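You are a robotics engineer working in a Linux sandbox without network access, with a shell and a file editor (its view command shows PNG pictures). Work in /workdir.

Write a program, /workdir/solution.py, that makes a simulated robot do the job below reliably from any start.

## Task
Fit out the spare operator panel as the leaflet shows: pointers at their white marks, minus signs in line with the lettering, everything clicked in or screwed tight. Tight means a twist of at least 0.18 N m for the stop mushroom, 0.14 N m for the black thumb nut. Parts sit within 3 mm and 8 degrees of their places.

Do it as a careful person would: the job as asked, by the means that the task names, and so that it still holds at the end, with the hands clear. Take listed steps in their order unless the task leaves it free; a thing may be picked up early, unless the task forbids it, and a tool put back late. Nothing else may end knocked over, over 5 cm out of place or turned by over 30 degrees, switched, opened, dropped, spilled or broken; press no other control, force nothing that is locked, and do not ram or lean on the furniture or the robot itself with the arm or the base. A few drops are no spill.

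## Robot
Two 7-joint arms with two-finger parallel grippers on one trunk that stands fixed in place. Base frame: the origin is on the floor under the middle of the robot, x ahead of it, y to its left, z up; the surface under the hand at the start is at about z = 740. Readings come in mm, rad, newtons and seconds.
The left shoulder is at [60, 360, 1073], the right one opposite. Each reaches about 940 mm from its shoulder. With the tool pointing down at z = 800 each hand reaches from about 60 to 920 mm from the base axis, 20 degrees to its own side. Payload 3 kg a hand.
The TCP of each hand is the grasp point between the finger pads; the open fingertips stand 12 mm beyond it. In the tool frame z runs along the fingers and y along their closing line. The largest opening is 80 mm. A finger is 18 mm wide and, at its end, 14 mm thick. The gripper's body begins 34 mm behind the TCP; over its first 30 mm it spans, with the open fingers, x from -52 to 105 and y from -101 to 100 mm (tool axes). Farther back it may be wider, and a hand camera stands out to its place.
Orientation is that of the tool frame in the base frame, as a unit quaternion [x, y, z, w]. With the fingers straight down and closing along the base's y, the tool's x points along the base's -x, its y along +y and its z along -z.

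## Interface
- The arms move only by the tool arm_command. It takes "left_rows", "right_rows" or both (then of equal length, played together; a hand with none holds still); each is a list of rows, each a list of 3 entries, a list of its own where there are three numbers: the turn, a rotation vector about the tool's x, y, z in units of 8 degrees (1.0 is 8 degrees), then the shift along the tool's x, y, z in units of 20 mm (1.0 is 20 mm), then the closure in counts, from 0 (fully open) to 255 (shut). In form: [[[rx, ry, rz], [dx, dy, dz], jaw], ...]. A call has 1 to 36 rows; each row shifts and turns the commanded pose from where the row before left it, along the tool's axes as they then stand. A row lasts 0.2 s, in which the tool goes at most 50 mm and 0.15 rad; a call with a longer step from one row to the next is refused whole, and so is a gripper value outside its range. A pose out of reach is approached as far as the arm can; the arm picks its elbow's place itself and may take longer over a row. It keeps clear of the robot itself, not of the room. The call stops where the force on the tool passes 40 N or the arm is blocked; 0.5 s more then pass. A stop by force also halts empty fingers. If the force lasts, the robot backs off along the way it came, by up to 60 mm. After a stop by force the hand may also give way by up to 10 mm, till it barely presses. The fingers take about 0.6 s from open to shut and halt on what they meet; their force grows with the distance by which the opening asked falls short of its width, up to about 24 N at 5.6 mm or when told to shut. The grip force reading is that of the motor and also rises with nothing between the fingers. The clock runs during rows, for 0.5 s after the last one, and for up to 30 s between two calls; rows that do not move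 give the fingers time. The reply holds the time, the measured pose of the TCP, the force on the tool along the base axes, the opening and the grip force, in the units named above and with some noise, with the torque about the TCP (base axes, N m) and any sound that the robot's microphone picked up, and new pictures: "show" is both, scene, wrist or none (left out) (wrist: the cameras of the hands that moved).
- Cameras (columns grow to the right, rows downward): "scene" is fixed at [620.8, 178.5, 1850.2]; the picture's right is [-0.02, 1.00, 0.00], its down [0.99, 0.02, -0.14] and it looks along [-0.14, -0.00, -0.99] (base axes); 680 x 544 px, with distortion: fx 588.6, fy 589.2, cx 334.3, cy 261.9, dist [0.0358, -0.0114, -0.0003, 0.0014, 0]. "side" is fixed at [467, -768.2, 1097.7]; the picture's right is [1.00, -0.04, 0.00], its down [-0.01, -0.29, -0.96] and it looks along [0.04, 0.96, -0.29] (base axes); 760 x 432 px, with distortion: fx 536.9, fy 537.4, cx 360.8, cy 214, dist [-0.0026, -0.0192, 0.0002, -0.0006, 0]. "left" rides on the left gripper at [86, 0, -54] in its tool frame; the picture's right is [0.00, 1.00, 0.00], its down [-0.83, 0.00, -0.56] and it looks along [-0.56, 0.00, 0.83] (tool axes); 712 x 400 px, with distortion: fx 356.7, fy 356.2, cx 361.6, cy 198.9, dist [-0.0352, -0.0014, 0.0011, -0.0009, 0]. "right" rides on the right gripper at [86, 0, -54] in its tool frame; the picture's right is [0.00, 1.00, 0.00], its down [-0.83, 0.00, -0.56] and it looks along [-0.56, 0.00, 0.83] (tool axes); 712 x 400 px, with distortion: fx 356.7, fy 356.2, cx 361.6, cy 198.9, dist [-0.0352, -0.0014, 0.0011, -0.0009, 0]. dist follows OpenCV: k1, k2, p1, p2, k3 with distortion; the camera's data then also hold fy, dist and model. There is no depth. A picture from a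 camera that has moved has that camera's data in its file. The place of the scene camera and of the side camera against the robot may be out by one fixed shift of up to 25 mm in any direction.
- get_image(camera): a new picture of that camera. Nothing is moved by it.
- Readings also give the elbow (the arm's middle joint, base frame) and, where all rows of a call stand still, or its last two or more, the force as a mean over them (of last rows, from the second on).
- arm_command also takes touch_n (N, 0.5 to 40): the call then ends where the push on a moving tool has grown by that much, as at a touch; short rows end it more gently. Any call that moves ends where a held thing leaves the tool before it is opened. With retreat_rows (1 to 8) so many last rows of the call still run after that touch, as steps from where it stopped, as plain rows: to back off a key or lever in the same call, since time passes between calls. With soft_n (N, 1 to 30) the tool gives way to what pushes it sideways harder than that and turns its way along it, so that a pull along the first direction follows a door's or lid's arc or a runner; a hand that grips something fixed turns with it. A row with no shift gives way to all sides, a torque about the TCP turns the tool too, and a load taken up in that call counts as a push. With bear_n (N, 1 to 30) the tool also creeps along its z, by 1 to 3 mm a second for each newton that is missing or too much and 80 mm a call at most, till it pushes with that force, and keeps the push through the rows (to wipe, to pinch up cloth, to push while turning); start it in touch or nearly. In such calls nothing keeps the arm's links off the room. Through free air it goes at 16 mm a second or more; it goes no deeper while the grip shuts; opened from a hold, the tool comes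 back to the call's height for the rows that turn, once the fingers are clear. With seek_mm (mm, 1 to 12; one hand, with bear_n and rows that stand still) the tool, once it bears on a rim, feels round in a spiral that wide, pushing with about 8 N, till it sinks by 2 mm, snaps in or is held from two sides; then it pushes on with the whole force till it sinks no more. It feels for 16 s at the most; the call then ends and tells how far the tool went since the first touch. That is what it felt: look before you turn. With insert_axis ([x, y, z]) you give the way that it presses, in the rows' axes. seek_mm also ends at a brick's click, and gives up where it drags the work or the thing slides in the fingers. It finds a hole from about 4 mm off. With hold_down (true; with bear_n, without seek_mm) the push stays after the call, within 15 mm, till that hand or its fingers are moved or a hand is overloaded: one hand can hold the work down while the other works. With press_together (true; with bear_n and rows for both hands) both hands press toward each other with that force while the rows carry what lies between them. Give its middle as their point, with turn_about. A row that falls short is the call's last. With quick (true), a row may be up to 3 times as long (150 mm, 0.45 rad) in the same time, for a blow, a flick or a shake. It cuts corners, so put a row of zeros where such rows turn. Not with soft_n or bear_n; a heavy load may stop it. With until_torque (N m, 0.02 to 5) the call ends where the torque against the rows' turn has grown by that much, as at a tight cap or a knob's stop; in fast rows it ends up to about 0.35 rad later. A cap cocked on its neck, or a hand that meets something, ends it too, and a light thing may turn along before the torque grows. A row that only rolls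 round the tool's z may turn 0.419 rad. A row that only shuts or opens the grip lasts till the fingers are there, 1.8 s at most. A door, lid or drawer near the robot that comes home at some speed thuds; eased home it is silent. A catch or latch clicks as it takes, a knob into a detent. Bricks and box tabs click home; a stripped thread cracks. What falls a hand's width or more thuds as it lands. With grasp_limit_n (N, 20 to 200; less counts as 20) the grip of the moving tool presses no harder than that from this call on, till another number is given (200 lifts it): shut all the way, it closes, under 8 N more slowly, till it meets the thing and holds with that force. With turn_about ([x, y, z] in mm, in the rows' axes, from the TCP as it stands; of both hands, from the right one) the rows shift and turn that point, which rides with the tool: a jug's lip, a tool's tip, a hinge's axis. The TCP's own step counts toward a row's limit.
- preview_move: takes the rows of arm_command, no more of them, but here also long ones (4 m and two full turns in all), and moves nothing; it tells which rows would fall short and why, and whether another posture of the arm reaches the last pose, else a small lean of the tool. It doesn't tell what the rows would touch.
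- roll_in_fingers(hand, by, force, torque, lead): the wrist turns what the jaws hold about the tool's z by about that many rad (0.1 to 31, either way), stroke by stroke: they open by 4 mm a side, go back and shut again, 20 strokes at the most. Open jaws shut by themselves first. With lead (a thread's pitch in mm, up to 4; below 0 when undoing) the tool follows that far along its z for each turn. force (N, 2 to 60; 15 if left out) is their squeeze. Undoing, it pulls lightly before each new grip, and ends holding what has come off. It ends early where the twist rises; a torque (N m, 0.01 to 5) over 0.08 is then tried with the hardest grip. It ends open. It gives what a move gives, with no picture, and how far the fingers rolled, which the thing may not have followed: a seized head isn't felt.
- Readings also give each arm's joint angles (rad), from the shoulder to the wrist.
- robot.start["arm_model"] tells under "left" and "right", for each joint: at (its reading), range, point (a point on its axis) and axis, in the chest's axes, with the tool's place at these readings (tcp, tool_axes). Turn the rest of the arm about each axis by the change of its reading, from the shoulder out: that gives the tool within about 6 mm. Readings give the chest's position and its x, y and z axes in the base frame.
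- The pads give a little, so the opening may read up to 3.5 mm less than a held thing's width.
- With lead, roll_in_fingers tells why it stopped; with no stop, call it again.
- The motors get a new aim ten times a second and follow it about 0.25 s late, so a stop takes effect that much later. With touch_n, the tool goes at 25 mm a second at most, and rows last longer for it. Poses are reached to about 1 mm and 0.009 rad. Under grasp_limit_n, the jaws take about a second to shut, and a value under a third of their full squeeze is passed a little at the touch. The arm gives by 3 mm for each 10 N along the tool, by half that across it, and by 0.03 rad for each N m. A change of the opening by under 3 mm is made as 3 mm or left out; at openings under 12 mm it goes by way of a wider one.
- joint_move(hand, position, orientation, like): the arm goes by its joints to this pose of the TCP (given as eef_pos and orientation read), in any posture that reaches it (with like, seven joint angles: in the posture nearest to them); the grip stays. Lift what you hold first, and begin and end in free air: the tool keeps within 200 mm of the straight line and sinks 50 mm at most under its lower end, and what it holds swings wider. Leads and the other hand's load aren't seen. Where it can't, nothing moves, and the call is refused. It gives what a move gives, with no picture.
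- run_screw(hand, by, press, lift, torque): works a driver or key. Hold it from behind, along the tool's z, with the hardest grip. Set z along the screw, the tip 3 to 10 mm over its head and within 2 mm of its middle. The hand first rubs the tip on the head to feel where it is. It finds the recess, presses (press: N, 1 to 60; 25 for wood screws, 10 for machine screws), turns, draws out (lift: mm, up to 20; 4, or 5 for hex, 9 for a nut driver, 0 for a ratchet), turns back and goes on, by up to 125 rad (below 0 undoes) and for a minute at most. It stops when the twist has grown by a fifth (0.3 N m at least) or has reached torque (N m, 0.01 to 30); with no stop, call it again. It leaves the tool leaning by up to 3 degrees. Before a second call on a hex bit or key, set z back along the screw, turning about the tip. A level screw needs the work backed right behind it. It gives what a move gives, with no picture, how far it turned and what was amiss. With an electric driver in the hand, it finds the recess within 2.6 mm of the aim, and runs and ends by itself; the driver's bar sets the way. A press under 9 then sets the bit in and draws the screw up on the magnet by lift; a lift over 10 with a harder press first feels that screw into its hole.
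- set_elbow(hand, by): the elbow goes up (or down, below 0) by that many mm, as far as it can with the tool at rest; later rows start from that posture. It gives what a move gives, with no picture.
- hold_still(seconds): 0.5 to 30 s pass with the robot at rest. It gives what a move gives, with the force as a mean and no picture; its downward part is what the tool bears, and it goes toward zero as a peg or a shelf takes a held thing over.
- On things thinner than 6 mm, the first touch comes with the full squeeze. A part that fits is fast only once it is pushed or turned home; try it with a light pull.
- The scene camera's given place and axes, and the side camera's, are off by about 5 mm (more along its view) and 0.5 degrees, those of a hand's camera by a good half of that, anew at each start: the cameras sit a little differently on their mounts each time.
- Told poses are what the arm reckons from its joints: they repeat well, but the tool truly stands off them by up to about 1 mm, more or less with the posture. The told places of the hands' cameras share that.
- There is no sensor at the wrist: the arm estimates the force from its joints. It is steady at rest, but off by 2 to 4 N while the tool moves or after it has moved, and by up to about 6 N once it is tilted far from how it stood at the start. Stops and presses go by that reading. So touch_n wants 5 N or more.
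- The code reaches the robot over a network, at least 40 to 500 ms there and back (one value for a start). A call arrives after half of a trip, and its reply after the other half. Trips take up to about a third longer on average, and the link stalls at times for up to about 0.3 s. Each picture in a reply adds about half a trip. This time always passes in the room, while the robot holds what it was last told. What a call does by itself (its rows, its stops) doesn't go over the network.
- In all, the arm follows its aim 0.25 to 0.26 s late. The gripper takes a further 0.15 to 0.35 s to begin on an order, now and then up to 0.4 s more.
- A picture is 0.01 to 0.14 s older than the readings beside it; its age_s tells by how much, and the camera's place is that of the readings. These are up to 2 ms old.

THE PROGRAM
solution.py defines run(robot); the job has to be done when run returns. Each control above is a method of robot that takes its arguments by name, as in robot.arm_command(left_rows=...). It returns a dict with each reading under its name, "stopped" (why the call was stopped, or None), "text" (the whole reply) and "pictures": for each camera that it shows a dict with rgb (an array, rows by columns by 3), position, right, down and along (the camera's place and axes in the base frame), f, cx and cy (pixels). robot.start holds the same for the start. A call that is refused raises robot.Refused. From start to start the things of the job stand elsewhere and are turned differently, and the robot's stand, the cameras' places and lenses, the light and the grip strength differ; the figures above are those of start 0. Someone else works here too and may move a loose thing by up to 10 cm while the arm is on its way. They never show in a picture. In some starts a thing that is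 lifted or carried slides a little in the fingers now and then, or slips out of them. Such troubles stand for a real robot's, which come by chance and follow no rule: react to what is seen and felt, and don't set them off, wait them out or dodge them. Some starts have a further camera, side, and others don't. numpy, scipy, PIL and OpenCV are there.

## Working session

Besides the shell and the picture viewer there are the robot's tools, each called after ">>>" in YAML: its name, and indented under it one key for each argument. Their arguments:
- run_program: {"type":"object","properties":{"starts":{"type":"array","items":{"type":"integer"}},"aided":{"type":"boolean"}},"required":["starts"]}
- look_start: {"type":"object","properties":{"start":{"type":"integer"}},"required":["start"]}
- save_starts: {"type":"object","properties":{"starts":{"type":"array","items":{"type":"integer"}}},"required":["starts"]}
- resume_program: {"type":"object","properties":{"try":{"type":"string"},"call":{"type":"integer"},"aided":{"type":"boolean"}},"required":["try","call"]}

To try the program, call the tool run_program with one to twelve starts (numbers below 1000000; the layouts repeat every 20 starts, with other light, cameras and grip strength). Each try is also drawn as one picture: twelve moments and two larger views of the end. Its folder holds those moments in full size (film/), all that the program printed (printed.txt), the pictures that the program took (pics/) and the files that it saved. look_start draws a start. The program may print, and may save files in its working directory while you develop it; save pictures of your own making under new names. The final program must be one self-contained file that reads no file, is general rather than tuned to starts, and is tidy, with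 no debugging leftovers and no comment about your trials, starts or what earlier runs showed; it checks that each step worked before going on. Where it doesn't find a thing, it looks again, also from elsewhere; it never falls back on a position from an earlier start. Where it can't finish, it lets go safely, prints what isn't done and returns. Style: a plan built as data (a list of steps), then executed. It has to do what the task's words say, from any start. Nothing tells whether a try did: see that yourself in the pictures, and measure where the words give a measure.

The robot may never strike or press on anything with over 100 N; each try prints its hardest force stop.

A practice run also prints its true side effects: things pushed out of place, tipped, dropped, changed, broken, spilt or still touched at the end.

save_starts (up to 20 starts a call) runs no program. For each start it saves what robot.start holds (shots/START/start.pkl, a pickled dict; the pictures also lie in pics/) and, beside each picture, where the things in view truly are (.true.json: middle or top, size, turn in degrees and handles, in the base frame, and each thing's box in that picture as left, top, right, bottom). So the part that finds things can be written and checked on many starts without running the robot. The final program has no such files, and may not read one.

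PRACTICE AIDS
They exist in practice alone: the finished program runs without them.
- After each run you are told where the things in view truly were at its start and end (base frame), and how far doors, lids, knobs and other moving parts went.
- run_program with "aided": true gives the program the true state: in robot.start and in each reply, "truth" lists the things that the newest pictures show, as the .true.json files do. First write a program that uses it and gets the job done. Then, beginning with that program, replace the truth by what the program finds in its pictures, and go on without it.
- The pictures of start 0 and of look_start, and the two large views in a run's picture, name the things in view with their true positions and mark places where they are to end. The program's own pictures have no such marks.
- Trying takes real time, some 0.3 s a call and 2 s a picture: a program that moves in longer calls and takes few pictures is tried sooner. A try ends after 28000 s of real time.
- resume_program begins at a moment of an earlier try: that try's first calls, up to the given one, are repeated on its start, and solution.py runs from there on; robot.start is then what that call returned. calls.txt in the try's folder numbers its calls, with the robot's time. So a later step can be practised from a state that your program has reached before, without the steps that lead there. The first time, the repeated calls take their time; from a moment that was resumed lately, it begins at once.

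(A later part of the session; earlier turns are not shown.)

```bash
cd /workdir/dev && wc -l src/*.py && cat build.sh && cat src/10_head.py src/12_dev.py src/15_data.py src/20_geometry.py
```

```text
   19 src/10_head.py
   16 src/12_dev.py
  149 src/15_data.py
   42 src/20_geometry.py
   94 src/30_camera.py
   83 src/35_panel.py
  121 src/40_shapes.py
  203 src/45_find.py
  207 src/60_arm.py
  244 src/65_plan.py
  447 src/70_job.py
 1625 total
#!/bin/bash
# build.sh [extra]: lib.py = all parts; solution.py = lib + extra. build.sh final: without the dev lines
cd /workdir/dev; cat src/*.py > lib.py
if [ "$1" = final ]; then grep -v '# dev$' lib.py > ../solution.py; else cat lib.py $1 > ../solution.py; fi
"""Fit out the operator panel as its leaflet shows.

Lengths are in mm and angles in degrees, but joint angles and rolls of the wrist in rad. A pose is a
position p and a rotation matrix R in the panel's frame: its origin is the middle of the panel's top,
x runs away from the robot, y to the robot's left and z up. Each arm keeps its own measure of that
frame, since each has its own small errors.
"""
from contextlib import suppress
from dataclasses import dataclass, replace
from functools import cached_property
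from itertools import product

import cv2
import numpy as np
from scipy.ndimage import minimum_filter1d
from scipy.optimize import least_squares
from scipy.spatial.transform import Rotation, Slerp
from scipy.special import expit

np.set_printoptions(suppress=True, linewidth=200, precision=1)  # dev
def note(*a): print(*a, file=open('log.txt', 'a'), flush=True)  # dev
def against_truth(arm, part, axes=np.eye(3)):  # dev
    names = {'hand feed wheel': 'hand wheel', 'pointer knob': 'knob', 'white plus keycap': 'plus keycap', 'yellow minus keycap': 'minus keycap'}  # dev
    things = [t for t in getattr(arm, 'truth', None) or [] if names.get(t['name'], t['name'].replace('lamp ', '').replace('push ', '')) == part.name]  # dev
    if not things: return ''  # dev
    o = arm.calibration.origin; o = np.r_[o[:2].round(-1), 786]  # dev
    t = min(things, key=lambda t: np.linalg.norm(np.array(t['centre']) - o - part.middle))  # dev
    yaw = heading(part.R[:, 2]) - 90 if part.tilt > 30 else heading(part.R[:, 0]) - 90 * (part.name == 'knob')  # dev
    return '| true-est %s dyaw %.1f %s' % ((np.array(t['centre']) - o - part.middle) @ axes, wrapped(t['yaw'] - yaw, part.kind.period or 360),  'tilt %d' % t['tilt'])  # dev
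KEPT = []  # dev
def keep(tag, arm, view, part):  # dev
    import pickle  # dev
    c = arm.calibration  # dev
    KEPT.append((tag, arm.side, list(view.picture["position"]), view.opening, (c.mount, c.origin, c.yaw, c.grey), part.name, part.p.copy(), part.R.copy(), getattr(arm, 'truth', None), arm.reply["time"]))  # dev
    pickle.dump(KEPT, open('kept.pkl', 'wb'))  # dev
# ---------------------------------------------------------------- the panel and its parts

ROUGH_PANEL = np.array([630.0, 0.0, 786.0])  # where to look first, in the base frame
TABLE = -46.0
PANEL_HALF = np.array([85.0, 165.0])
FEET_HALF = np.array([62.0, 183.0])
# Holes in the panel's top: x, y, radius or half side, square.
HOLES = ([(-60, y, 11.75, False) for y in (135, 87, 39, -9)] + [(53, y, 8.7, False) for y in (62, 22, -18)]
         + [(x, y, 7.8, True) for x, y in ((67, -112), (37, -142), (37, -82), (7, -112))])
# What stands on it: x, y, radius, height.
POSTS = [(43, 126, 11.5, 20), (-55, -112, 8, 10), (-55, -112, 4, 37)] + [(-1, y, 7, 14) for y in (66, 14, -38)]
POINTER = 1.6  # half the width of the bar on a knob


def ring(r, z, corner=None, n=32):
    a = (np.arange(n) + 0.5) * 2 * np.pi / n
    c = np.c_[np.cos(a), np.sin(a)]
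    xy = c * r if corner is None else np.sign(c) * (r - corner) + c * corner
    return np.c_[xy, np.full(n, z)]


def layer(colour, *profile, corner=None):
    """A convex slice of a part from (radius, height) pairs; with a corner radius it is square."""
    return colour, np.vstack([ring(r, z, corner) for r, z in profile])


def bar(colour, xs, ys, z):
    return colour, np.array([[x, y, z] for x in xs for y in ys], float)


@dataclass(eq=False)
class Kind:
    """A kind of part, in its own frame: z up from its underside as it is fitted, x along its pointer or dash."""
    colour: str         # the colour that most of it shows
    shape: list         # convex pieces, from the bottom up
    width: float        # across the place where it is gripped
    grip: float         # the TCP's height on it when it is gripped upright
    waist: float        # the height on it at which it is gripped when it lies on its side
    period: int = 0     # it looks the same every so many degrees; 0 if it is round
    square: bool = False
    side: float = 90    # the tilt at which it lies on its side
    lying: bool = False  # that is how it usually lies

    @cached_property
    def points(self):
        return np.vstack([points for _, points in self.shape])

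    @cached_property
    def height(self):
        return self.points[:, 2].max()

    @cached_property
    def radius(self):
        return np.hypot(*self.points[:, :2].T).max()


def button(colour):
    return Kind(colour, [layer("black", (9.3, 0), (10.5, 1.2), (10.5, 11.5)), layer(colour, (14.5, 11.5), (14.5, 21.5)),
                         layer("steel", (14.7, 21.5), (14.7, 22.8)), layer("white", (14.7, 22.8)),
                         layer(colour, (11, 22.9), (11, 26.5))], 29.6, 25.5, 17.5)


def lens(colour):
    return Kind(colour, [layer("black", (6.4, 0), (7.4, 1), (7.4, 11)),
                         layer(colour, (11, 11), (10.6, 23), (7.5, 26.3), (3, 28))], 22, 25, 18, side=94, lying=True)


def keycap(colour, plus):
    long, thin = (-6.7, 6.7), (-1.55, 1.55)
    signs = [bar("dark mark", long, thin, 20.1)] + [bar("dark mark", thin, long, 20.1)] * plus
    return Kind(colour, [layer("black", (6.8, 0), (6.8, 8.5), corner=0.8), layer(colour, (10, 8.5), (10, 20), corner=1.2),
                         *signs], 20, 22, 15, period=90 if plus else 180, square=True)


def disc(colour, radius, height, bore, grip):
    return Kind(colour, [layer(colour, (radius, 0), (radius, height)), layer("hole", (bore, height + 0.1))], 2 * radius, grip, height / 2)


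KINDS = {
    **{f"{colour} button": button(colour) for colour in ("green", "red", "white", "blue")},
    **{f"{colour} lens": lens(colour) for colour in ("green", "orange", "red")},
    "knob": Kind("black", [layer("black", (14, 0), (14, 2.5)), layer("black", (10, 2.5), (9.4, 18.4)),
                           bar("light mark", (0, 9.4), (-POINTER, POINTER), 19)], 20, 18, 13, period=360, side=105),
    "plus keycap": keycap("white", True),
    "minus keycap": keycap("yellow", False),
    "stop collar": disc("yellow", 27, 10, 12.4, 13.3),
    "scale ring": disc("black", 29, 9, 8.3, 13.3),
    "hand wheel": Kind("white", [layer("steel", (23, 0), (23, 15.9)), layer("white", (23, 16)),
                                 layer("hole", (4.7, 16.1))], 46, 15, 8),
    "stop mushroom": Kind("red", [layer("red", (15.4, 0), (15.4, 15.5)),
                                  layer("red", (19.8, 15.5), (19.8, 23.6), (16, 27.2), (6.8, 29))], 39.6, 27, 20, side=74),
    "thumb nut": Kind("black", [layer("black", (8.5, 0), (8.5, 3)), layer("black", (13, 3), (13, 15)),
                                layer("hole", (4.2, 15.1))], 26, 16.5, 9),
}

# How each colour looks once the panel's grey is taken for white balance: the middle and the spread of
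# its brightness against the ground (log), its red less green and its blue less green.
COLOURS = {
    "black": ((-1.0, 0.0, 0.01), (0.6, 0.05, 0.045)),
    "white": ((0.5, 0.025, -0.01), (0.28, 0.04, 0.05)),
    "red": ((-0.1, 0.5, -0.03), (0.35, 0.13, 0.05)),
    "orange": ((0.1, 0.35, -0.28), (0.3, 0.06, 0.07)),
    "yellow": ((0.25, 0.18, -0.47), (0.3, 0.05, 0.09)),
    "green": ((-0.05, -0.36, -0.27), (0.3, 0.13, 0.09)),
    "blue": ((0.05, -0.15, 0.29), (0.25, 0.07, 0.07)),
}
GROUND_SPREAD = (0.08, 0.03, 0.025)


@dataclass(eq=False)
class Step:
    name: str
    xy: tuple
    mouth: float       # the height of the part's underside where it first meets its hole or post,
    rest: float        # where it has gone in as far as it goes freely,
    seat: float        # and where it is home
    means: str         # "click", "lay" or "screw"
    effort: float = 0  # the push (N) or the twist (N m) to use
    yaw: float = 0
    lead: float = 0    # of its thread

    @cached_property
    def home(self):
        return Part(self.name, np.array([*self.xy, self.seat], float), yawed(self.yaw))


# The leaflet's steps in its order: lenses and buttons, knobs, keycaps, ring and collar, wheel and mushroom, nut.
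PLAN = [
    Step("green lens", (53, 62), 0, -8.3, -10.3, "click", 21),
    Step("orange lens", (53, 22), 0, -8.3, -10.3, "click", 21),
    Step("red lens", (53, -18), 0, -8.3, -10.3, "click", 21),
    Step("green button", (-60, 135), 0, -9.5, -11.5, "click", 18),
    Step("red button", (-60, 87), 0, -9.5, -11.5, "click", 18),
    Step("white button", (-60, 39), 0, -9.5, -11.5, "click", 18),
    Step("blue button", (-60, -9), 0, -9.5, -11.5, "click", 18),
    Step("knob", (-1, 66), 14, 4.4, 2.4, "click", 22),
    Step("knob", (-1, 14), 14, 4.4, 2.4, "click", 22),
    Step("knob", (-1, -38), 14, 4.4, 2.4, "click", 22),
    Step("plus keycap", (67, -112), 0, -6.2, -8.2, "click", 18),
    Step("plus keycap", (37, -142), 0, -6.2, -8.2, "click", 18),
    Step("minus keycap", (37, -82), 0, -6.2, -8.2, "click", 18, yaw=90),
    Step("minus keycap", (7, -112), 0, -6.2, -8.2, "click", 18, yaw=90),
    Step("scale ring", (-55, -112), 37, 0, 0, "lay"),
    Step("stop collar", (43, 126), 20, 0, 0, "lay"),
    Step("hand wheel", (-55, -112), 37, 9.6, 9.6, "lay"),
    Step("stop mushroom", (43, 126), 18.2, 14.6, 10.1, "screw", 0.30, lead=1.5),
    Step("thumb nut", (-55, -112), 37, 33.4, 25.9, "screw", 0.24, lead=1.25),
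]


# ---------------------------------------------------------------- geometry

UP = np.array([0.0, 0.0, 1.0])
DOWN = np.diag([-1.0, 1.0, -1.0])


def turn(vector):
    return cv2.Rodrigues(np.radians(np.array(vector, float)))[0]


def turn_of(matrix):
    return np.degrees(Rotation.from_matrix(matrix).as_rotvec())


def yawed(angle):
    return turn([0, 0, angle])


def heading(vector):
    return np.degrees(np.arctan2(vector[1], vector[0]))


def wrapped(angle, period=360):
    return (angle + period / 2) % period - period / 2


def tool_axes(yaw, pitch=0):
    """Fingers down; a positive pitch swings them away from the camera's side."""
    return yawed(yaw) @ turn([0, -pitch, 0]) @ DOWN


def spread(xs, ys, zs):
    return np.array(list(product(xs, ys, zs)), float)


def swing(a, b):
    """The shortest turn that takes direction a to direction b."""
    axis = np.cross(a, b)
    size = np.linalg.norm(axis)
    return axis / max(size, 1e-9) * np.degrees(np.arctan2(size, np.dot(a, b)))
```

```bash
cd /workdir/dev && cat src/30_camera.py src/35_panel.py
```

```text
# ---------------------------------------------------------------- hand cameras

CAMERA_AT = np.array([86.0, 0.0, -54.0])
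CAMERA_AXES = np.array([[0, 1, 0], [-0.8267, 0, -0.5626], [-0.5626, 0, 0.8267]])


def looking_at(target, distance, yaw, pitch):
    """The tool pose that puts the target in the middle of the hand camera's picture."""
    R = tool_axes(yaw, pitch)
    return target - R @ (CAMERA_AXES[2] * distance + CAMERA_AT), R


@dataclass
class Calibration:
    mount: np.ndarray  # the camera's shift and turn against its told place on the hand
    origin: np.ndarray  # the panel's middle in the base frame, as this arm reckons it
    yaw: float = 0.0
    grey: np.ndarray = None  # the panel's colour to this camera

    def local(self, p, R):
        return (p - self.origin) @ yawed(self.yaw), yawed(-self.yaw) @ R

    def base(self, p, R):
        return self.origin + yawed(self.yaw) @ p, yawed(self.yaw) @ R


class View:
    """A hand camera's picture, placed in the panel's frame."""

    def __init__(self, picture, opening, calibration):
        self.picture, self.opening, self.grey = picture, opening, calibration.grey
        self.rgb = picture["rgb"]
        self.size = np.array(self.rgb.shape[1::-1])
        u, _, v = np.linalg.svd(np.array([picture[k] for k in ("right", "down", "along")], float))
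        eye, axes = calibration.local(np.array(picture["position"], float), (u @ v).T)
        self.tool_R = axes @ CAMERA_AXES
        self.tool_p = eye - self.tool_R @ CAMERA_AT
        self.eye = eye + self.tool_R @ calibration.mount[:3]
        self.axes = turn(calibration.mount[3:]) @ axes.T
        self.K = np.array([[picture["f"], 0, picture["cx"]], [0, picture["fy"], picture["cy"]], [0, 0, 1]])
        self.dist = np.array(picture["dist"], float)

    def scale(self, p):
        """Pixels to the mm at a point."""
        return self.K[0, 0] / max((p - self.eye) @ self.axes[2], 50)

    def project(self, points):
        q = (np.asarray(points, float) - self.eye) @ self.axes.T
        x, y = (np.clip(q[..., i] / np.maximum(q[..., 2], 1.0), -20, 20) for i in (0, 1))
        k1, k2, p1, p2, k3 = self.dist
        r2 = np.minimum(x * x + y * y, 2.0)
        gain = 1 + r2 * (k1 + r2 * (k2 + r2 * k3))
        x, y = x * gain + 2 * p1 * x * y + p2 * (r2 + 2 * x * x), y * gain + p1 * (r2 + 2 * y * y) + 2 * p2 * x * y
        return np.stack([self.K[0, 0] * x + self.K[0, 2], self.K[1, 1] * y + self.K[1, 2]], -1)

    def on_level(self, pixels, z):
        pixels = np.asarray(pixels, float)
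        flat = cv2.undistortPoints(pixels.reshape(-1, 1, 2), self.K, self.dist).reshape(pixels.shape)
        rays = flat @ self.axes[:2] + self.axes[2]
        return self.eye + rays * ((z - self.eye[2]) / np.minimum(rays[..., 2], -1e-3))[..., None]

    def sample(self, image, points):
        return cv2.remap(image, self.project(points).astype(np.float32), None, cv2.INTER_LINEAR)

    @cached_property
    def tones(self):
        """The picture with its dark tones spread out, for finding edges."""
        return cv2.GaussianBlur(np.sqrt(self.rgb.astype(np.float32) + 4), (0, 0), 0.7)

    def cover(self, solids, margin=0):
        """The pixels that these convex solids, each given by its corners, cover."""
        mask = np.zeros(self.rgb.shape[:2], np.uint8)
        for corners in solids:
            ahead = (corners - self.eye) @ self.axes[2] > 20
            if ahead.sum() > 2:
                cv2.fillConvexPoly(mask, cv2.convexHull(self.project(corners[ahead]).round().astype(np.int32)), 1)
        return cv2.dilate(mask, np.ones((2 * margin + 1,) * 2)) > 0

    @cached_property
    def hidden(self):
        """The pixels that the fingers cover."""
        y = self.opening / 2
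        pad = [(y - 0.5, y + 15, -6.5), (y - 0.5, y + 15, 12.5)]
        shank = [(y + 8, y + 16, -6), (y + 15, y + 28, -22), (y + 15, y + 28, -36)]
        return self.cover([np.array([[x, side * y, z] for *ys, z in piece for y in ys for x in (-10, 10)])
                           @ self.tool_R.T + self.tool_p for side in (1, -1) for piece in (pad, shank)], 2)

    def shows(self, points, margin=5):
        pixels = self.project(points).round().astype(int)
        inside = ((pixels >= margin) & (pixels < self.size - margin)).all(-1)
        pixels = np.clip(pixels, 0, self.size - 1)
        return inside & ~self.hidden[pixels[..., 1], pixels[..., 0]]


# ---------------------------------------------------------------- the panel

def hole_distance(u, v, hole):
    """How far a point of the panel's top lies outside the hole's edge."""
    du, dv, (size, square) = u - hole[0], v - hole[1], hole[2:]
    return (np.maximum(abs(du), abs(dv)) if square else np.hypot(du, dv)) - size


def find_panel(view):
    """Match the pattern of the panel's holes anywhere in the picture: score, middle, yaw."""
    step, span = 2, 300
    u, v = np.meshgrid(np.arange(-90, 90, step), np.arange(-170, 170, step), indexing="ij")
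    pattern = np.zeros(u.shape, np.float32)
    for hole in HOLES:
        d = hole_distance(u, v, hole)
        inside, around = d < 0, (d > 1) & (d < 6)
        pattern += (inside / inside.sum() - around / around.sum()) / len(HOLES)
    value = view.rgb.max(2)
    dark = np.clip((1 - value / (cv2.medianBlur(value, 61) + 4.0)) / 0.6, 0, 1).astype(np.float32)
    u, v = np.meshgrid(np.arange(-90 - span, 90 + span, step), np.arange(-170 - span, 170 + span, step), indexing="ij")
    middle, matches = view.on_level(view.size / 2, 0), []
    for yaw in range(-30, 31, 3):
        flat = view.sample(dark, np.stack([u, v, 0 * u], -1) @ yawed(yaw).T + middle)
        _, score, _, (j, i) = cv2.minMaxLoc(cv2.matchTemplate(flat, pattern, cv2.TM_CCORR))
        matches.append((score, middle + yawed(yaw) @ [i * step - span, j * step - span, 0], yaw))
    return max(matches, key=lambda match: match[0])


def hole_pixel(view, hole, middle, yaw, reach):
    """The pixel of a hole's middle, from where the top turns dark; None if its edge isn't clean."""
    u, v, size, square = hole
    if square:
        normals = np.repeat([[1, 0], [0, 1], [-1, 0], [0, -1]], 9, 0)
        rim = normals * size + normals[:, ::-1] * np.tile(np.linspace(-4, 4, 9), 4)[:, None]
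    else:
        normals = ring(1, 0)[:, :2]
        rim = normals * size
    steps = np.arange(reach, -reach, -0.1)
    grey, centre = view.rgb.mean(2).astype(np.float32), np.array([u, v], float)
    design = np.c_[normals, np.ones(len(normals))]
    for _ in range(3):
        points = (centre + rim[:, None] + normals[:, None] * steps[:, None]) @ yawed(yaw).T[:2] + middle
        if not view.shows(points).all():
            return None
        profiles = view.sample(grey, points)
        edges = steps[(profiles < 0.72 * np.median(profiles[:, :10])).argmax(1)]
        good = np.ones(len(edges), bool)
        for limit in (2.0, 1.0, 0.5, 0.5):
            solution = np.linalg.lstsq(design[good], edges[good], rcond=None)[0]
            good = abs(edges - design @ solution) < limit
        centre += solution[:2]
    if good.mean() < 0.85 or abs(solution[2]) > 0.8:
        return None
    return view.project(centre @ yawed(yaw).T[:2] + middle)


def calibrate(views, rough):
    """Fit the camera's mount and the panel's pose to the holes in the views: calibration and misfit."""
    def calibration(x):
        return Calibration(x[:6], rough.origin + yawed(rough.yaw) @ x[6:9], rough.yaw + x[9])

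    def placed(x):
        return [View(view.picture, view.opening, calibration(x)) for view in views]

    def misfits(x, sightings):
        cameras = placed(x)
        errors = [cameras[k].on_level(pixel, 0)[:2] - hole[:2] for k, hole, pixel in sightings]
        return np.r_[np.ravel(errors), x[:3] * 0.1, x[3:6] * 0.5]

    x, guesses = np.zeros(10), [find_panel(view)[1:] for view in placed(np.zeros(10))]
    for reach in (6, 3.5):
        sightings = [(k, hole, hole_pixel(view, hole, *guesses[k], reach))
                     for k, view in enumerate(placed(x)) for hole in HOLES]
        sightings = [sighting for sighting in sightings if sighting[2] is not None]
        if len(sightings) < 4 * len(views):
            return rough, np.inf
        x = least_squares(misfits, x, args=(sightings,), loss="soft_l1", f_scale=0.3).x
        guesses = [(np.zeros(3), 0)] * len(views)
    top, result = np.mgrid[-80:81:4, -160:161:4, 0:1][..., 0].T, calibration(x)
    result.grey = np.median(np.vstack([view.sample(view.rgb, top)[view.shows(top)] for view in placed(x)]), 0)
    return result, np.median(abs(misfits(x, sightings)))
```

```bash
cd /workdir/dev && cat src/40_shapes.py src/45_find.py
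```

```text
# ---------------------------------------------------------------- parts in pictures

def faces(view, shape, p, R):
    """A shape's convex pieces from far to near: colour, outline in space, outline in the picture."""
    level = (view.eye - p) @ R[:, 2]
    pieces = []
    for colour, points in sorted(shape, key=lambda piece: -max(piece[1][0, 2] - level, level - piece[1][-1, 2], 0)):
        points = points @ R.T + p
        if points[:, 2].max() > 0.6 or not over_panel(p) or p[2] < -20:  # else it is sunk in its hole
            pixels = view.project(points)
            hull = cv2.convexHull(pixels.astype(np.float32), returnPoints=False)[:, 0]
            pieces.append((colour, points[hull], pixels[hull]))
    return pieces


def paint(pieces, values, margin, zoom=1):
    """Draw the pieces, each with its value: the drawing and the pixel of its top left corner."""
    pixels = np.vstack([piece[2] for piece in pieces])
    corner = np.floor(pixels.min(0)).astype(int) - margin
    size = np.minimum(np.ceil(pixels.max(0)).astype(int) - corner + margin + 1, 500)
    drawing = np.zeros(size[::-1] * zoom, np.uint8)
    for (_, _, outline), value in zip(pieces, values):
        fixed_point = np.round(((outline - corner + 0.5) * zoom - 0.5) * 16).astype(np.int32)
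        cv2.fillConvexPoly(drawing, fixed_point, value, cv2.LINE_8, 4)
    return drawing, corner


def model_edges(view, shape, p, R):
    """Points on the edges that a part at this pose would show: places, normals in the picture, weights."""
    pieces, zoom = faces(view, shape, p, R), 3
    drawing, corner = paint(pieces, range(1, len(pieces) + 1), 4, zoom)
    colours = np.array(["ground"] + [piece[0] for piece in pieces])

    def piece_at(pixels):
        k = np.clip(np.round((pixels - corner + 0.5) * zoom - 0.5).astype(int), 0, np.array(drawing.shape[::-1]) - 1)
        return drawing[k[:, 1], k[:, 0]]

    edges = []
    for number, (colour, points, pixels) in enumerate(pieces, 1):
        loop = np.c_[points, pixels][np.r_[:len(points), 0]]
        way = np.r_[0, np.cumsum(np.linalg.norm(np.diff(loop[:, 3:], axis=0), axis=1))] + 1e-9
        before, at, after = (np.stack([np.interp((np.arange(1, way[-1], 2.5) + d) % way[-1], way, a) for a in loop.T], -1)
                             for d in (-1, 0, 1))
        normals = (after - before)[:, [4, 3]] * [1, -1]
        normals /= np.linalg.norm(normals, axis=1, keepdims=True) + 1e-9
        inner, outer = piece_at(at[:, 3:] - 0.8 * normals), piece_at(at[:, 3:] + 0.8 * normals)
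        shown = (inner == number) & (outer < number) & (colours[outer] != colour) & view.shows(at[:, :3])
        edges.append(np.c_[at[:, :3], normals, np.where(outer == 0, 1.0, 0.6)][shown])
    edges = np.vstack(edges)
    return edges[:, :3], edges[:, 3:5], edges[:, 5]


def nearest_edges(view, pixels, normals, reach):
    """How far along each normal the picture's likeliest edge lies, and how strong it is."""
    t = np.arange(-reach - 1, reach + 1.01, 0.5)
    lines = (pixels[:, None] + normals[:, None] * t[:, None]).astype(np.float32)
    aside = (normals[:, None, ::-1] * [1, -1]).astype(np.float32)
    tones = sum(cv2.remap(view.tones, lines + k * aside, None, cv2.INTER_LINEAR, borderMode=cv2.BORDER_REPLICATE)
                for k in (-1, 0, 1)) / 3
    slope = np.linalg.norm(tones[:, 2:] - tones[:, :-2], axis=2)
    left, here, right, t = slope[:, :-2], slope[:, 1:-1], slope[:, 2:], t[2:-2]
    merit = (here >= np.maximum(left, right)) * np.minimum(here, 1 + 0.3 * here) * np.exp(-(t / reach) ** 2)
    best = np.arange(len(merit)), merit.argmax(1)
    fine = 0.25 * (left - right)[best] / np.minimum((left - 2 * here + right)[best], -1e-6)
    return np.clip(t[best[1]] + fine, -reach, reach), np.where(merit[best] > 0, here[best], 0)


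def fit_edges(view, kind, p, R, leeway, reaches=(6, 4, 3, 2, 2, 1.5, 1.5)):
    """Move a part's pose onto the edges in the view: the pose and the share of its edges found.

    Each row of leeway is a shift and a turn about the part's middle by which the pose may well be off.
    """
    middle, leeway = np.array([0, 0, kind.height / 2]), np.array(leeway, float)
    centre, x, share = p + R @ middle, np.zeros(len(leeway)), 0.0
    for reach in reaches:
        points, normals, weights = model_edges(view, kind.shape, p, R)
        if len(points) < 10:
            return p, R, 0.0
        pixels = view.project(points)
        offsets, strengths = nearest_edges(view, pixels, normals, reach)
        moved = points + 0.01 * (leeway[:, None, :3] + np.cross(np.radians(leeway[:, None, 3:]), points - p - R @ middle))
        weights = weights * np.clip(strengths / 0.6, 0, 1) / (1 + (offsets / (0.35 * reach)) ** 2)
        slopes = ((view.project(moved) - pixels) * normals).sum(2).T / 0.01 * weights[:, None]
        step = np.linalg.lstsq(np.vstack([np.eye(len(x)), slopes]), np.r_[-x, offsets * weights], rcond=None)[0]
        x, R, share = x + step, turn(step @ leeway[:, 3:]) @ R, ((abs(offsets) < 1) & (strengths > 0.25)).mean()
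        p = centre + x @ leeway[:, :3] - R @ middle
    return p, R, share


def pointer_heading(view, p):
    """Which way the bar on the top of an upright knob at p points; None if no bar shows."""
    xy = np.mgrid[-8:8:0.25, -8:8:0.25].reshape(2, -1).T
    points = np.c_[xy, np.full(len(xy), KINDS["knob"].height)] + p
    shown = (np.hypot(*xy.T) < 8) & view.shows(points, 1)
    if shown.mean() < 0.6:
        return None
    xy, grey = xy[shown], view.sample(view.rgb.mean(2).astype(np.float32), points[None, shown])[0]

    def misfits(x):
        along, across = (xy @ yawed(x[0])[:2, :2] - x[1:]).T
        design = np.c_[expit(4 * (POINTER - abs(across))) * expit(4 * along), np.ones(len(xy)), xy]
        weights = np.linalg.lstsq(design, grey, rcond=None)[0]
        return design @ np.r_[max(weights[0], 0), weights[1:]] - grey

    start = min(([yaw, 0, 0] for yaw in range(0, 360, 10)), key=lambda x: np.linalg.norm(misfits(x)))
    fit = least_squares(misfits, start, x_scale=[10, 1, 1])
    return fit.x[0] if fit.fun.var() < 0.4 * grey.var() else None


def measured(view, part):
    """A resting part, shifted and turned on its level to fit a close view, and the share of its edges found."""
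    leeway = [[8, 0, 0, 0, 0, 0], [0, 8, 0, 0, 0, 0], [0, 0, 0, 0, 0, 20]]
    p, R, share = fit_edges(view, part.kind, part.p, part.R, leeway)
    if part.tilt < 30 and not part.kind.period:
        R = part.R
    elif part.tilt < 30 and part.name == "knob" and (yaw := pointer_heading(view, p)) is not None:
        R = yawed(yaw)
    return replace(part, p=p, R=R), share



# ---------------------------------------------------------------- finding parts

@dataclass(eq=False)
class Part:
    name: str
    p: np.ndarray
    R: np.ndarray
    score: float = 0.0  # how much of a picture it explains, in mm2
    match: float = 0.0  # how well its colours agree with the picture, up to 1
    apart: bool = True  # it shows whole, with bare ground around it

    @property
    def kind(self):
        return KINDS[self.name]

    @property
    def middle(self):
        return self.p + self.R[:, 2] * self.kind.height / 2

    @property
    def points(self):
        return self.kind.points @ self.R.T + self.p

    @property
    def level(self):
        return 0.0 if over_panel(self.middle) else TABLE

    @property
    def tilt(self):
        return np.degrees(np.arccos(np.clip(self.R[2, 2], -1, 1)))


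def box(half, low, high):
    return spread(np.linspace(-half[0], half[0], 9), np.linspace(-half[1], half[1], 17), (low, high))


def over_panel(p, margin=0):
    return (abs(p[..., :2]) < PANEL_HALF + margin).all(-1)


def resting(name, xy, R, level):
    """The part in this attitude with its middle over xy, set down on the level."""
    kind = KINDS[name]
    return Part(name, np.r_[xy - R[:2, 2] * kind.height / 2, level - (kind.points @ R[2]).min()], R)


def attitudes(kind, unusual, step=15):
    """The ways in which a part may lie, each with how readily it is believed."""
    def turned(tilt, period):
        return [yawed(yaw) @ turn([0, tilt, 0]) for yaw in range(0, period or 1, step)]

    upright = [(R, 0.9 if kind.lying else 1) for R in turned(0, kind.period)]
    lying = [(R, 1 if kind.lying else 0.9) for R in turned(kind.side, 360)]
    over = [(R, 0.9) for R in turned(180, 90 * kind.square)]
    if not unusual:
        return lying + upright if kind.lying else upright
    return upright if kind.width > 50 else upright + lying + over


def colour_features(rgb, ground):
    brightest = rgb.max(-1) + 0.25
    return np.stack([np.log((rgb.mean(-1) + 0.1) / (ground.mean(-1) + 0.1)),
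                     (rgb[..., 0] - rgb[..., 1]) / brightest, (rgb[..., 2] - rgb[..., 1]) / brightest], -1)


def likeness(differences, spread):
    return -4.5 * np.log1p(((differences / spread) ** 2).sum(-1) / 6) - np.log(spread).sum()


def table_coloured(rgb):
    red, green, blue = (rgb[..., i] + 0.01 for i in range(3))
    return (blue > 1.05 * red) & (blue < 1.6 * red) & (blue > 1.01 * green) & (green > 0.55) & (green < 2.6)


class Scene:
    """A view read as colours: for each pixel, how much likelier each part colour is than the bare ground."""

    def __init__(self, view, fitted=(), heed=None):
        """The panel's holes and posts and the fitted parts are ignored, except at the place to heed."""
        self.view = view
        rgb = cv2.GaussianBlur(view.rgb.astype(np.float32), (0, 0), 0.6) / view.grey.astype(np.float32)
        self.rgb = rgb
        self.scale = view.scale(view.on_level(view.size / 2, TABLE))
        self.top = view.cover([box(PANEL_HALF - 3, 0, 0)])
        panel = view.cover([box(PANEL_HALF + 1, TABLE, 0), box(FEET_HALF, TABLE, TABLE + 4)], 1)
        known = ([np.vstack([ring(r + 1, 0), ring(r + 1, z)]) + [x, y, 0] for x, y, r, z in POSTS]
                 + [ring(r + 1, 0, 1 if square else None) + [x, y, 0] for x, y, r, square in HOLES])
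        known = [solid for solid in known + [part.points for part in fitted]
                 if heed is None or np.hypot(*(solid.mean(0)[:2] - heed)) > 5]
        self.ignored = view.hidden | (panel & ~self.top) | view.cover(known, 1)
        ground = np.where(self.top[..., None], self.usual(rgb, self.top), self.usual(rgb, ~panel))
        self.foreign = ~self.ignored & ~self.top & ~table_coloured(ground)
        features = colour_features(rgb, ground)
        off_ground = features - colour_features(ground, ground)
        off_ground[..., 0] /= np.where(off_ground[..., 0] < 0, 2, 1)  # shadows
        odds = {colour: likeness(features - middle, spread) for colour, (middle, spread) in COLOURS.items()}
        odds["ground"] = likeness(off_ground, GROUND_SPREAD)
        best = np.max(list(odds.values()), 0)
        agreement = {colour: np.exp((odds[colour] - best) / 2).astype(np.float32) for colour in odds}
        agreement["black"] = np.maximum(agreement["black"], 0.7 * agreement["white"] * self.glare())
        heeded = ~self.ignored & ~self.foreign
        self.evidence = {colour: (agreement[colour] - agreement["ground"]) * heeded for colour in COLOURS}
        self.bare = heeded & (agreement["ground"] > 0.5)
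        shade = np.log(rgb.max(2) + 0.3)
        relief = (shade - cv2.GaussianBlur(shade, (0, 0), 2.5 * self.scale)) / 0.2
        for mark, sign, weight in (("light mark", 1, 12), ("dark mark", -1, 4)):  # small, but they tell much
            self.evidence[mark] = np.float32(weight * (np.clip(sign * relief, 0, 1) - 0.5) * heeded)

    def glare(self):
        """Where the camera's lamp is mirrored by level faces, so that black looks pale."""
        spot = ring(0.25 * (self.view.eye[2] - TABLE), TABLE) + self.view.eye * [1, 1, 0]
        return self.view.cover([spot])

    def usual(self, rgb, where):
        """The ground's colour about each pixel, judged from the given pixels."""
        where = where & ~self.ignored
        if where.sum() < 500:
            return np.ones_like(rgb)
        filled = np.where(where[..., None], rgb, np.median(rgb[where][::7], 0))
        small = np.clip(filled[2::4, 2::4] * 60, 0, 255).astype(np.uint8)
        smooth = cv2.medianBlur(small, int(self.scale * 15) * 2 + 1).astype(np.float32) / 60
        return cv2.resize(cv2.GaussianBlur(smooth, (0, 0), 2), rgb.shape[1::-1])

    def placed(self, part, reach):
        """The part shifted on its level by up to reach to where it explains most, with its score."""
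        view, scale = self.view, self.view.scale(part.middle)
        pieces, names = faces(view, part.kind.shape, part.p, part.R), [None, *self.evidence, "hole", "steel"]
        drawing, corner = paint(pieces, [names.index(piece[0]) for piece in pieces], int(5 * scale) + 1)
        slack = int(reach * scale)
        size = np.array(drawing.shape[::-1]) + 2 * slack

        def window(image):
            return cv2.warpAffine(image, np.c_[np.eye(2), slack - corner], size.tolist(), flags=cv2.INTER_NEAREST)

        sums = {colour: cv2.matchTemplate(window(self.evidence[colour]), np.float32(drawing == names.index(colour)), cv2.TM_CCORR)
                for colour in {piece[0] for piece in pieces} & set(self.evidence)}
        _, best, _, (j, i) = cv2.minMaxLoc(sum(sums.values()))
        agreeing = sum(sums[colour][i, j] for colour in sums if colour in COLOURS)
        under = np.s_[i:i + drawing.shape[0], j:j + drawing.shape[1]]
        body = (drawing > 0) & (drawing < names.index("hole"))
        heeded, bare = (window(np.uint8(mask))[under] > 0 for mask in (~self.ignored, self.bare))
        near, far = (cv2.dilate(np.uint8(drawing > 0), np.ones((int(d * scale) * 2 + 1,) * 2)) > 0 for d in (2, 5))
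        around = far & ~near
        apart = bare[around].sum() > max(0.65 * heeded[around].sum(), 0.3 * around.sum()) and heeded[body].mean() > 0.65
        shift = view.on_level(view.project(part.middle) + [j - slack, i - slack], part.middle[2]) - part.middle
        score = best / scale ** 2 * heeded[far].mean() ** 2
        return Part(part.name, part.p + shift, part.R, score, agreeing / max(heeded[body].sum(), 1), apart)

    def lacks(self, part):
        """Whether the part's place is in plain view and the part isn't there."""
        pixels = self.view.project(part.points[::5]).round().astype(int)
        plain = self.view.shows(part.points, 10).all() and not self.ignored[pixels[:, 1], pixels[:, 0]].any()
        return plain and self.placed(part, 3).match < 0.2

    def spots(self, kind):
        """Pixels about which enough of the kind's colour shows."""
        size = int(kind.width * self.scale) | 1
        share = cv2.GaussianBlur(cv2.blur(np.maximum(self.evidence[kind.colour], 0), (size, size)), (0, 0), size / 8)
        peaks = np.argwhere((share > 0.13) & (share == cv2.dilate(share, np.ones((size, size)))))
        return peaks[np.argsort(-share[tuple(peaks.T)])][:12, ::-1]

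    def find(self, names, unusual=()):
        """The parts of these names that the view shows; those named in unusual may lie any way up."""
        found = []
        for name in names:
            kind = KINDS[name]
            for pixel in self.spots(kind):
                for level in (TABLE, 0) if name in unusual else (TABLE,):
                    xy = self.view.on_level(pixel, level + min(kind.height, kind.width) * 0.6)[:2]
                    if over_panel(xy) != (level == 0) or (level < 0 and self.top[pixel[1], pixel[0]]):
                        continue
                    tries = [(self.placed(resting(name, xy, R, level), 10), belief)
                             for R, belief in attitudes(kind, name in unusual)]
                    part, belief = max(tries, key=lambda t: t[0].score * t[1])
                    if part.R[2, 2] < 0.9 or kind.period:
                        part = max((self.placed(resting(name, part.middle[:2], yawed(yaw) @ part.R, level), 2)
                                    for yaw in range(-9, 10, 3)), key=lambda part: part.score)
                    part.score *= belief
                    if part.match > 0.35 and part.apart:
                        found.append(part)
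        return distinct(found)


def overlap(a, b):
    return np.hypot(*(a.middle - b.middle)[:2]) < 0.4 * (a.kind.width + b.kind.width)


def in_line(view, a, b):
    """Whether two parts take up much the same place in a view."""
    apart = np.linalg.norm(view.project(a.middle) - view.project(b.middle))
    return apart < 0.33 * sum(part.kind.width * view.scale(part.middle) for part in (a, b))


def distinct(parts, wanted=None):
    """The best of the parts, none on top of another; with wanted, no more of a name than that list holds."""
    kept = []
    for part in sorted(parts, key=lambda part: -part.score * part.match):
        surplus = wanted is not None and sum(other.name == part.name for other in kept) >= wanted.count(part.name)
        if not surplus and not any(overlap(part, other) for other in kept):
            kept.append(part)
    return kept
```

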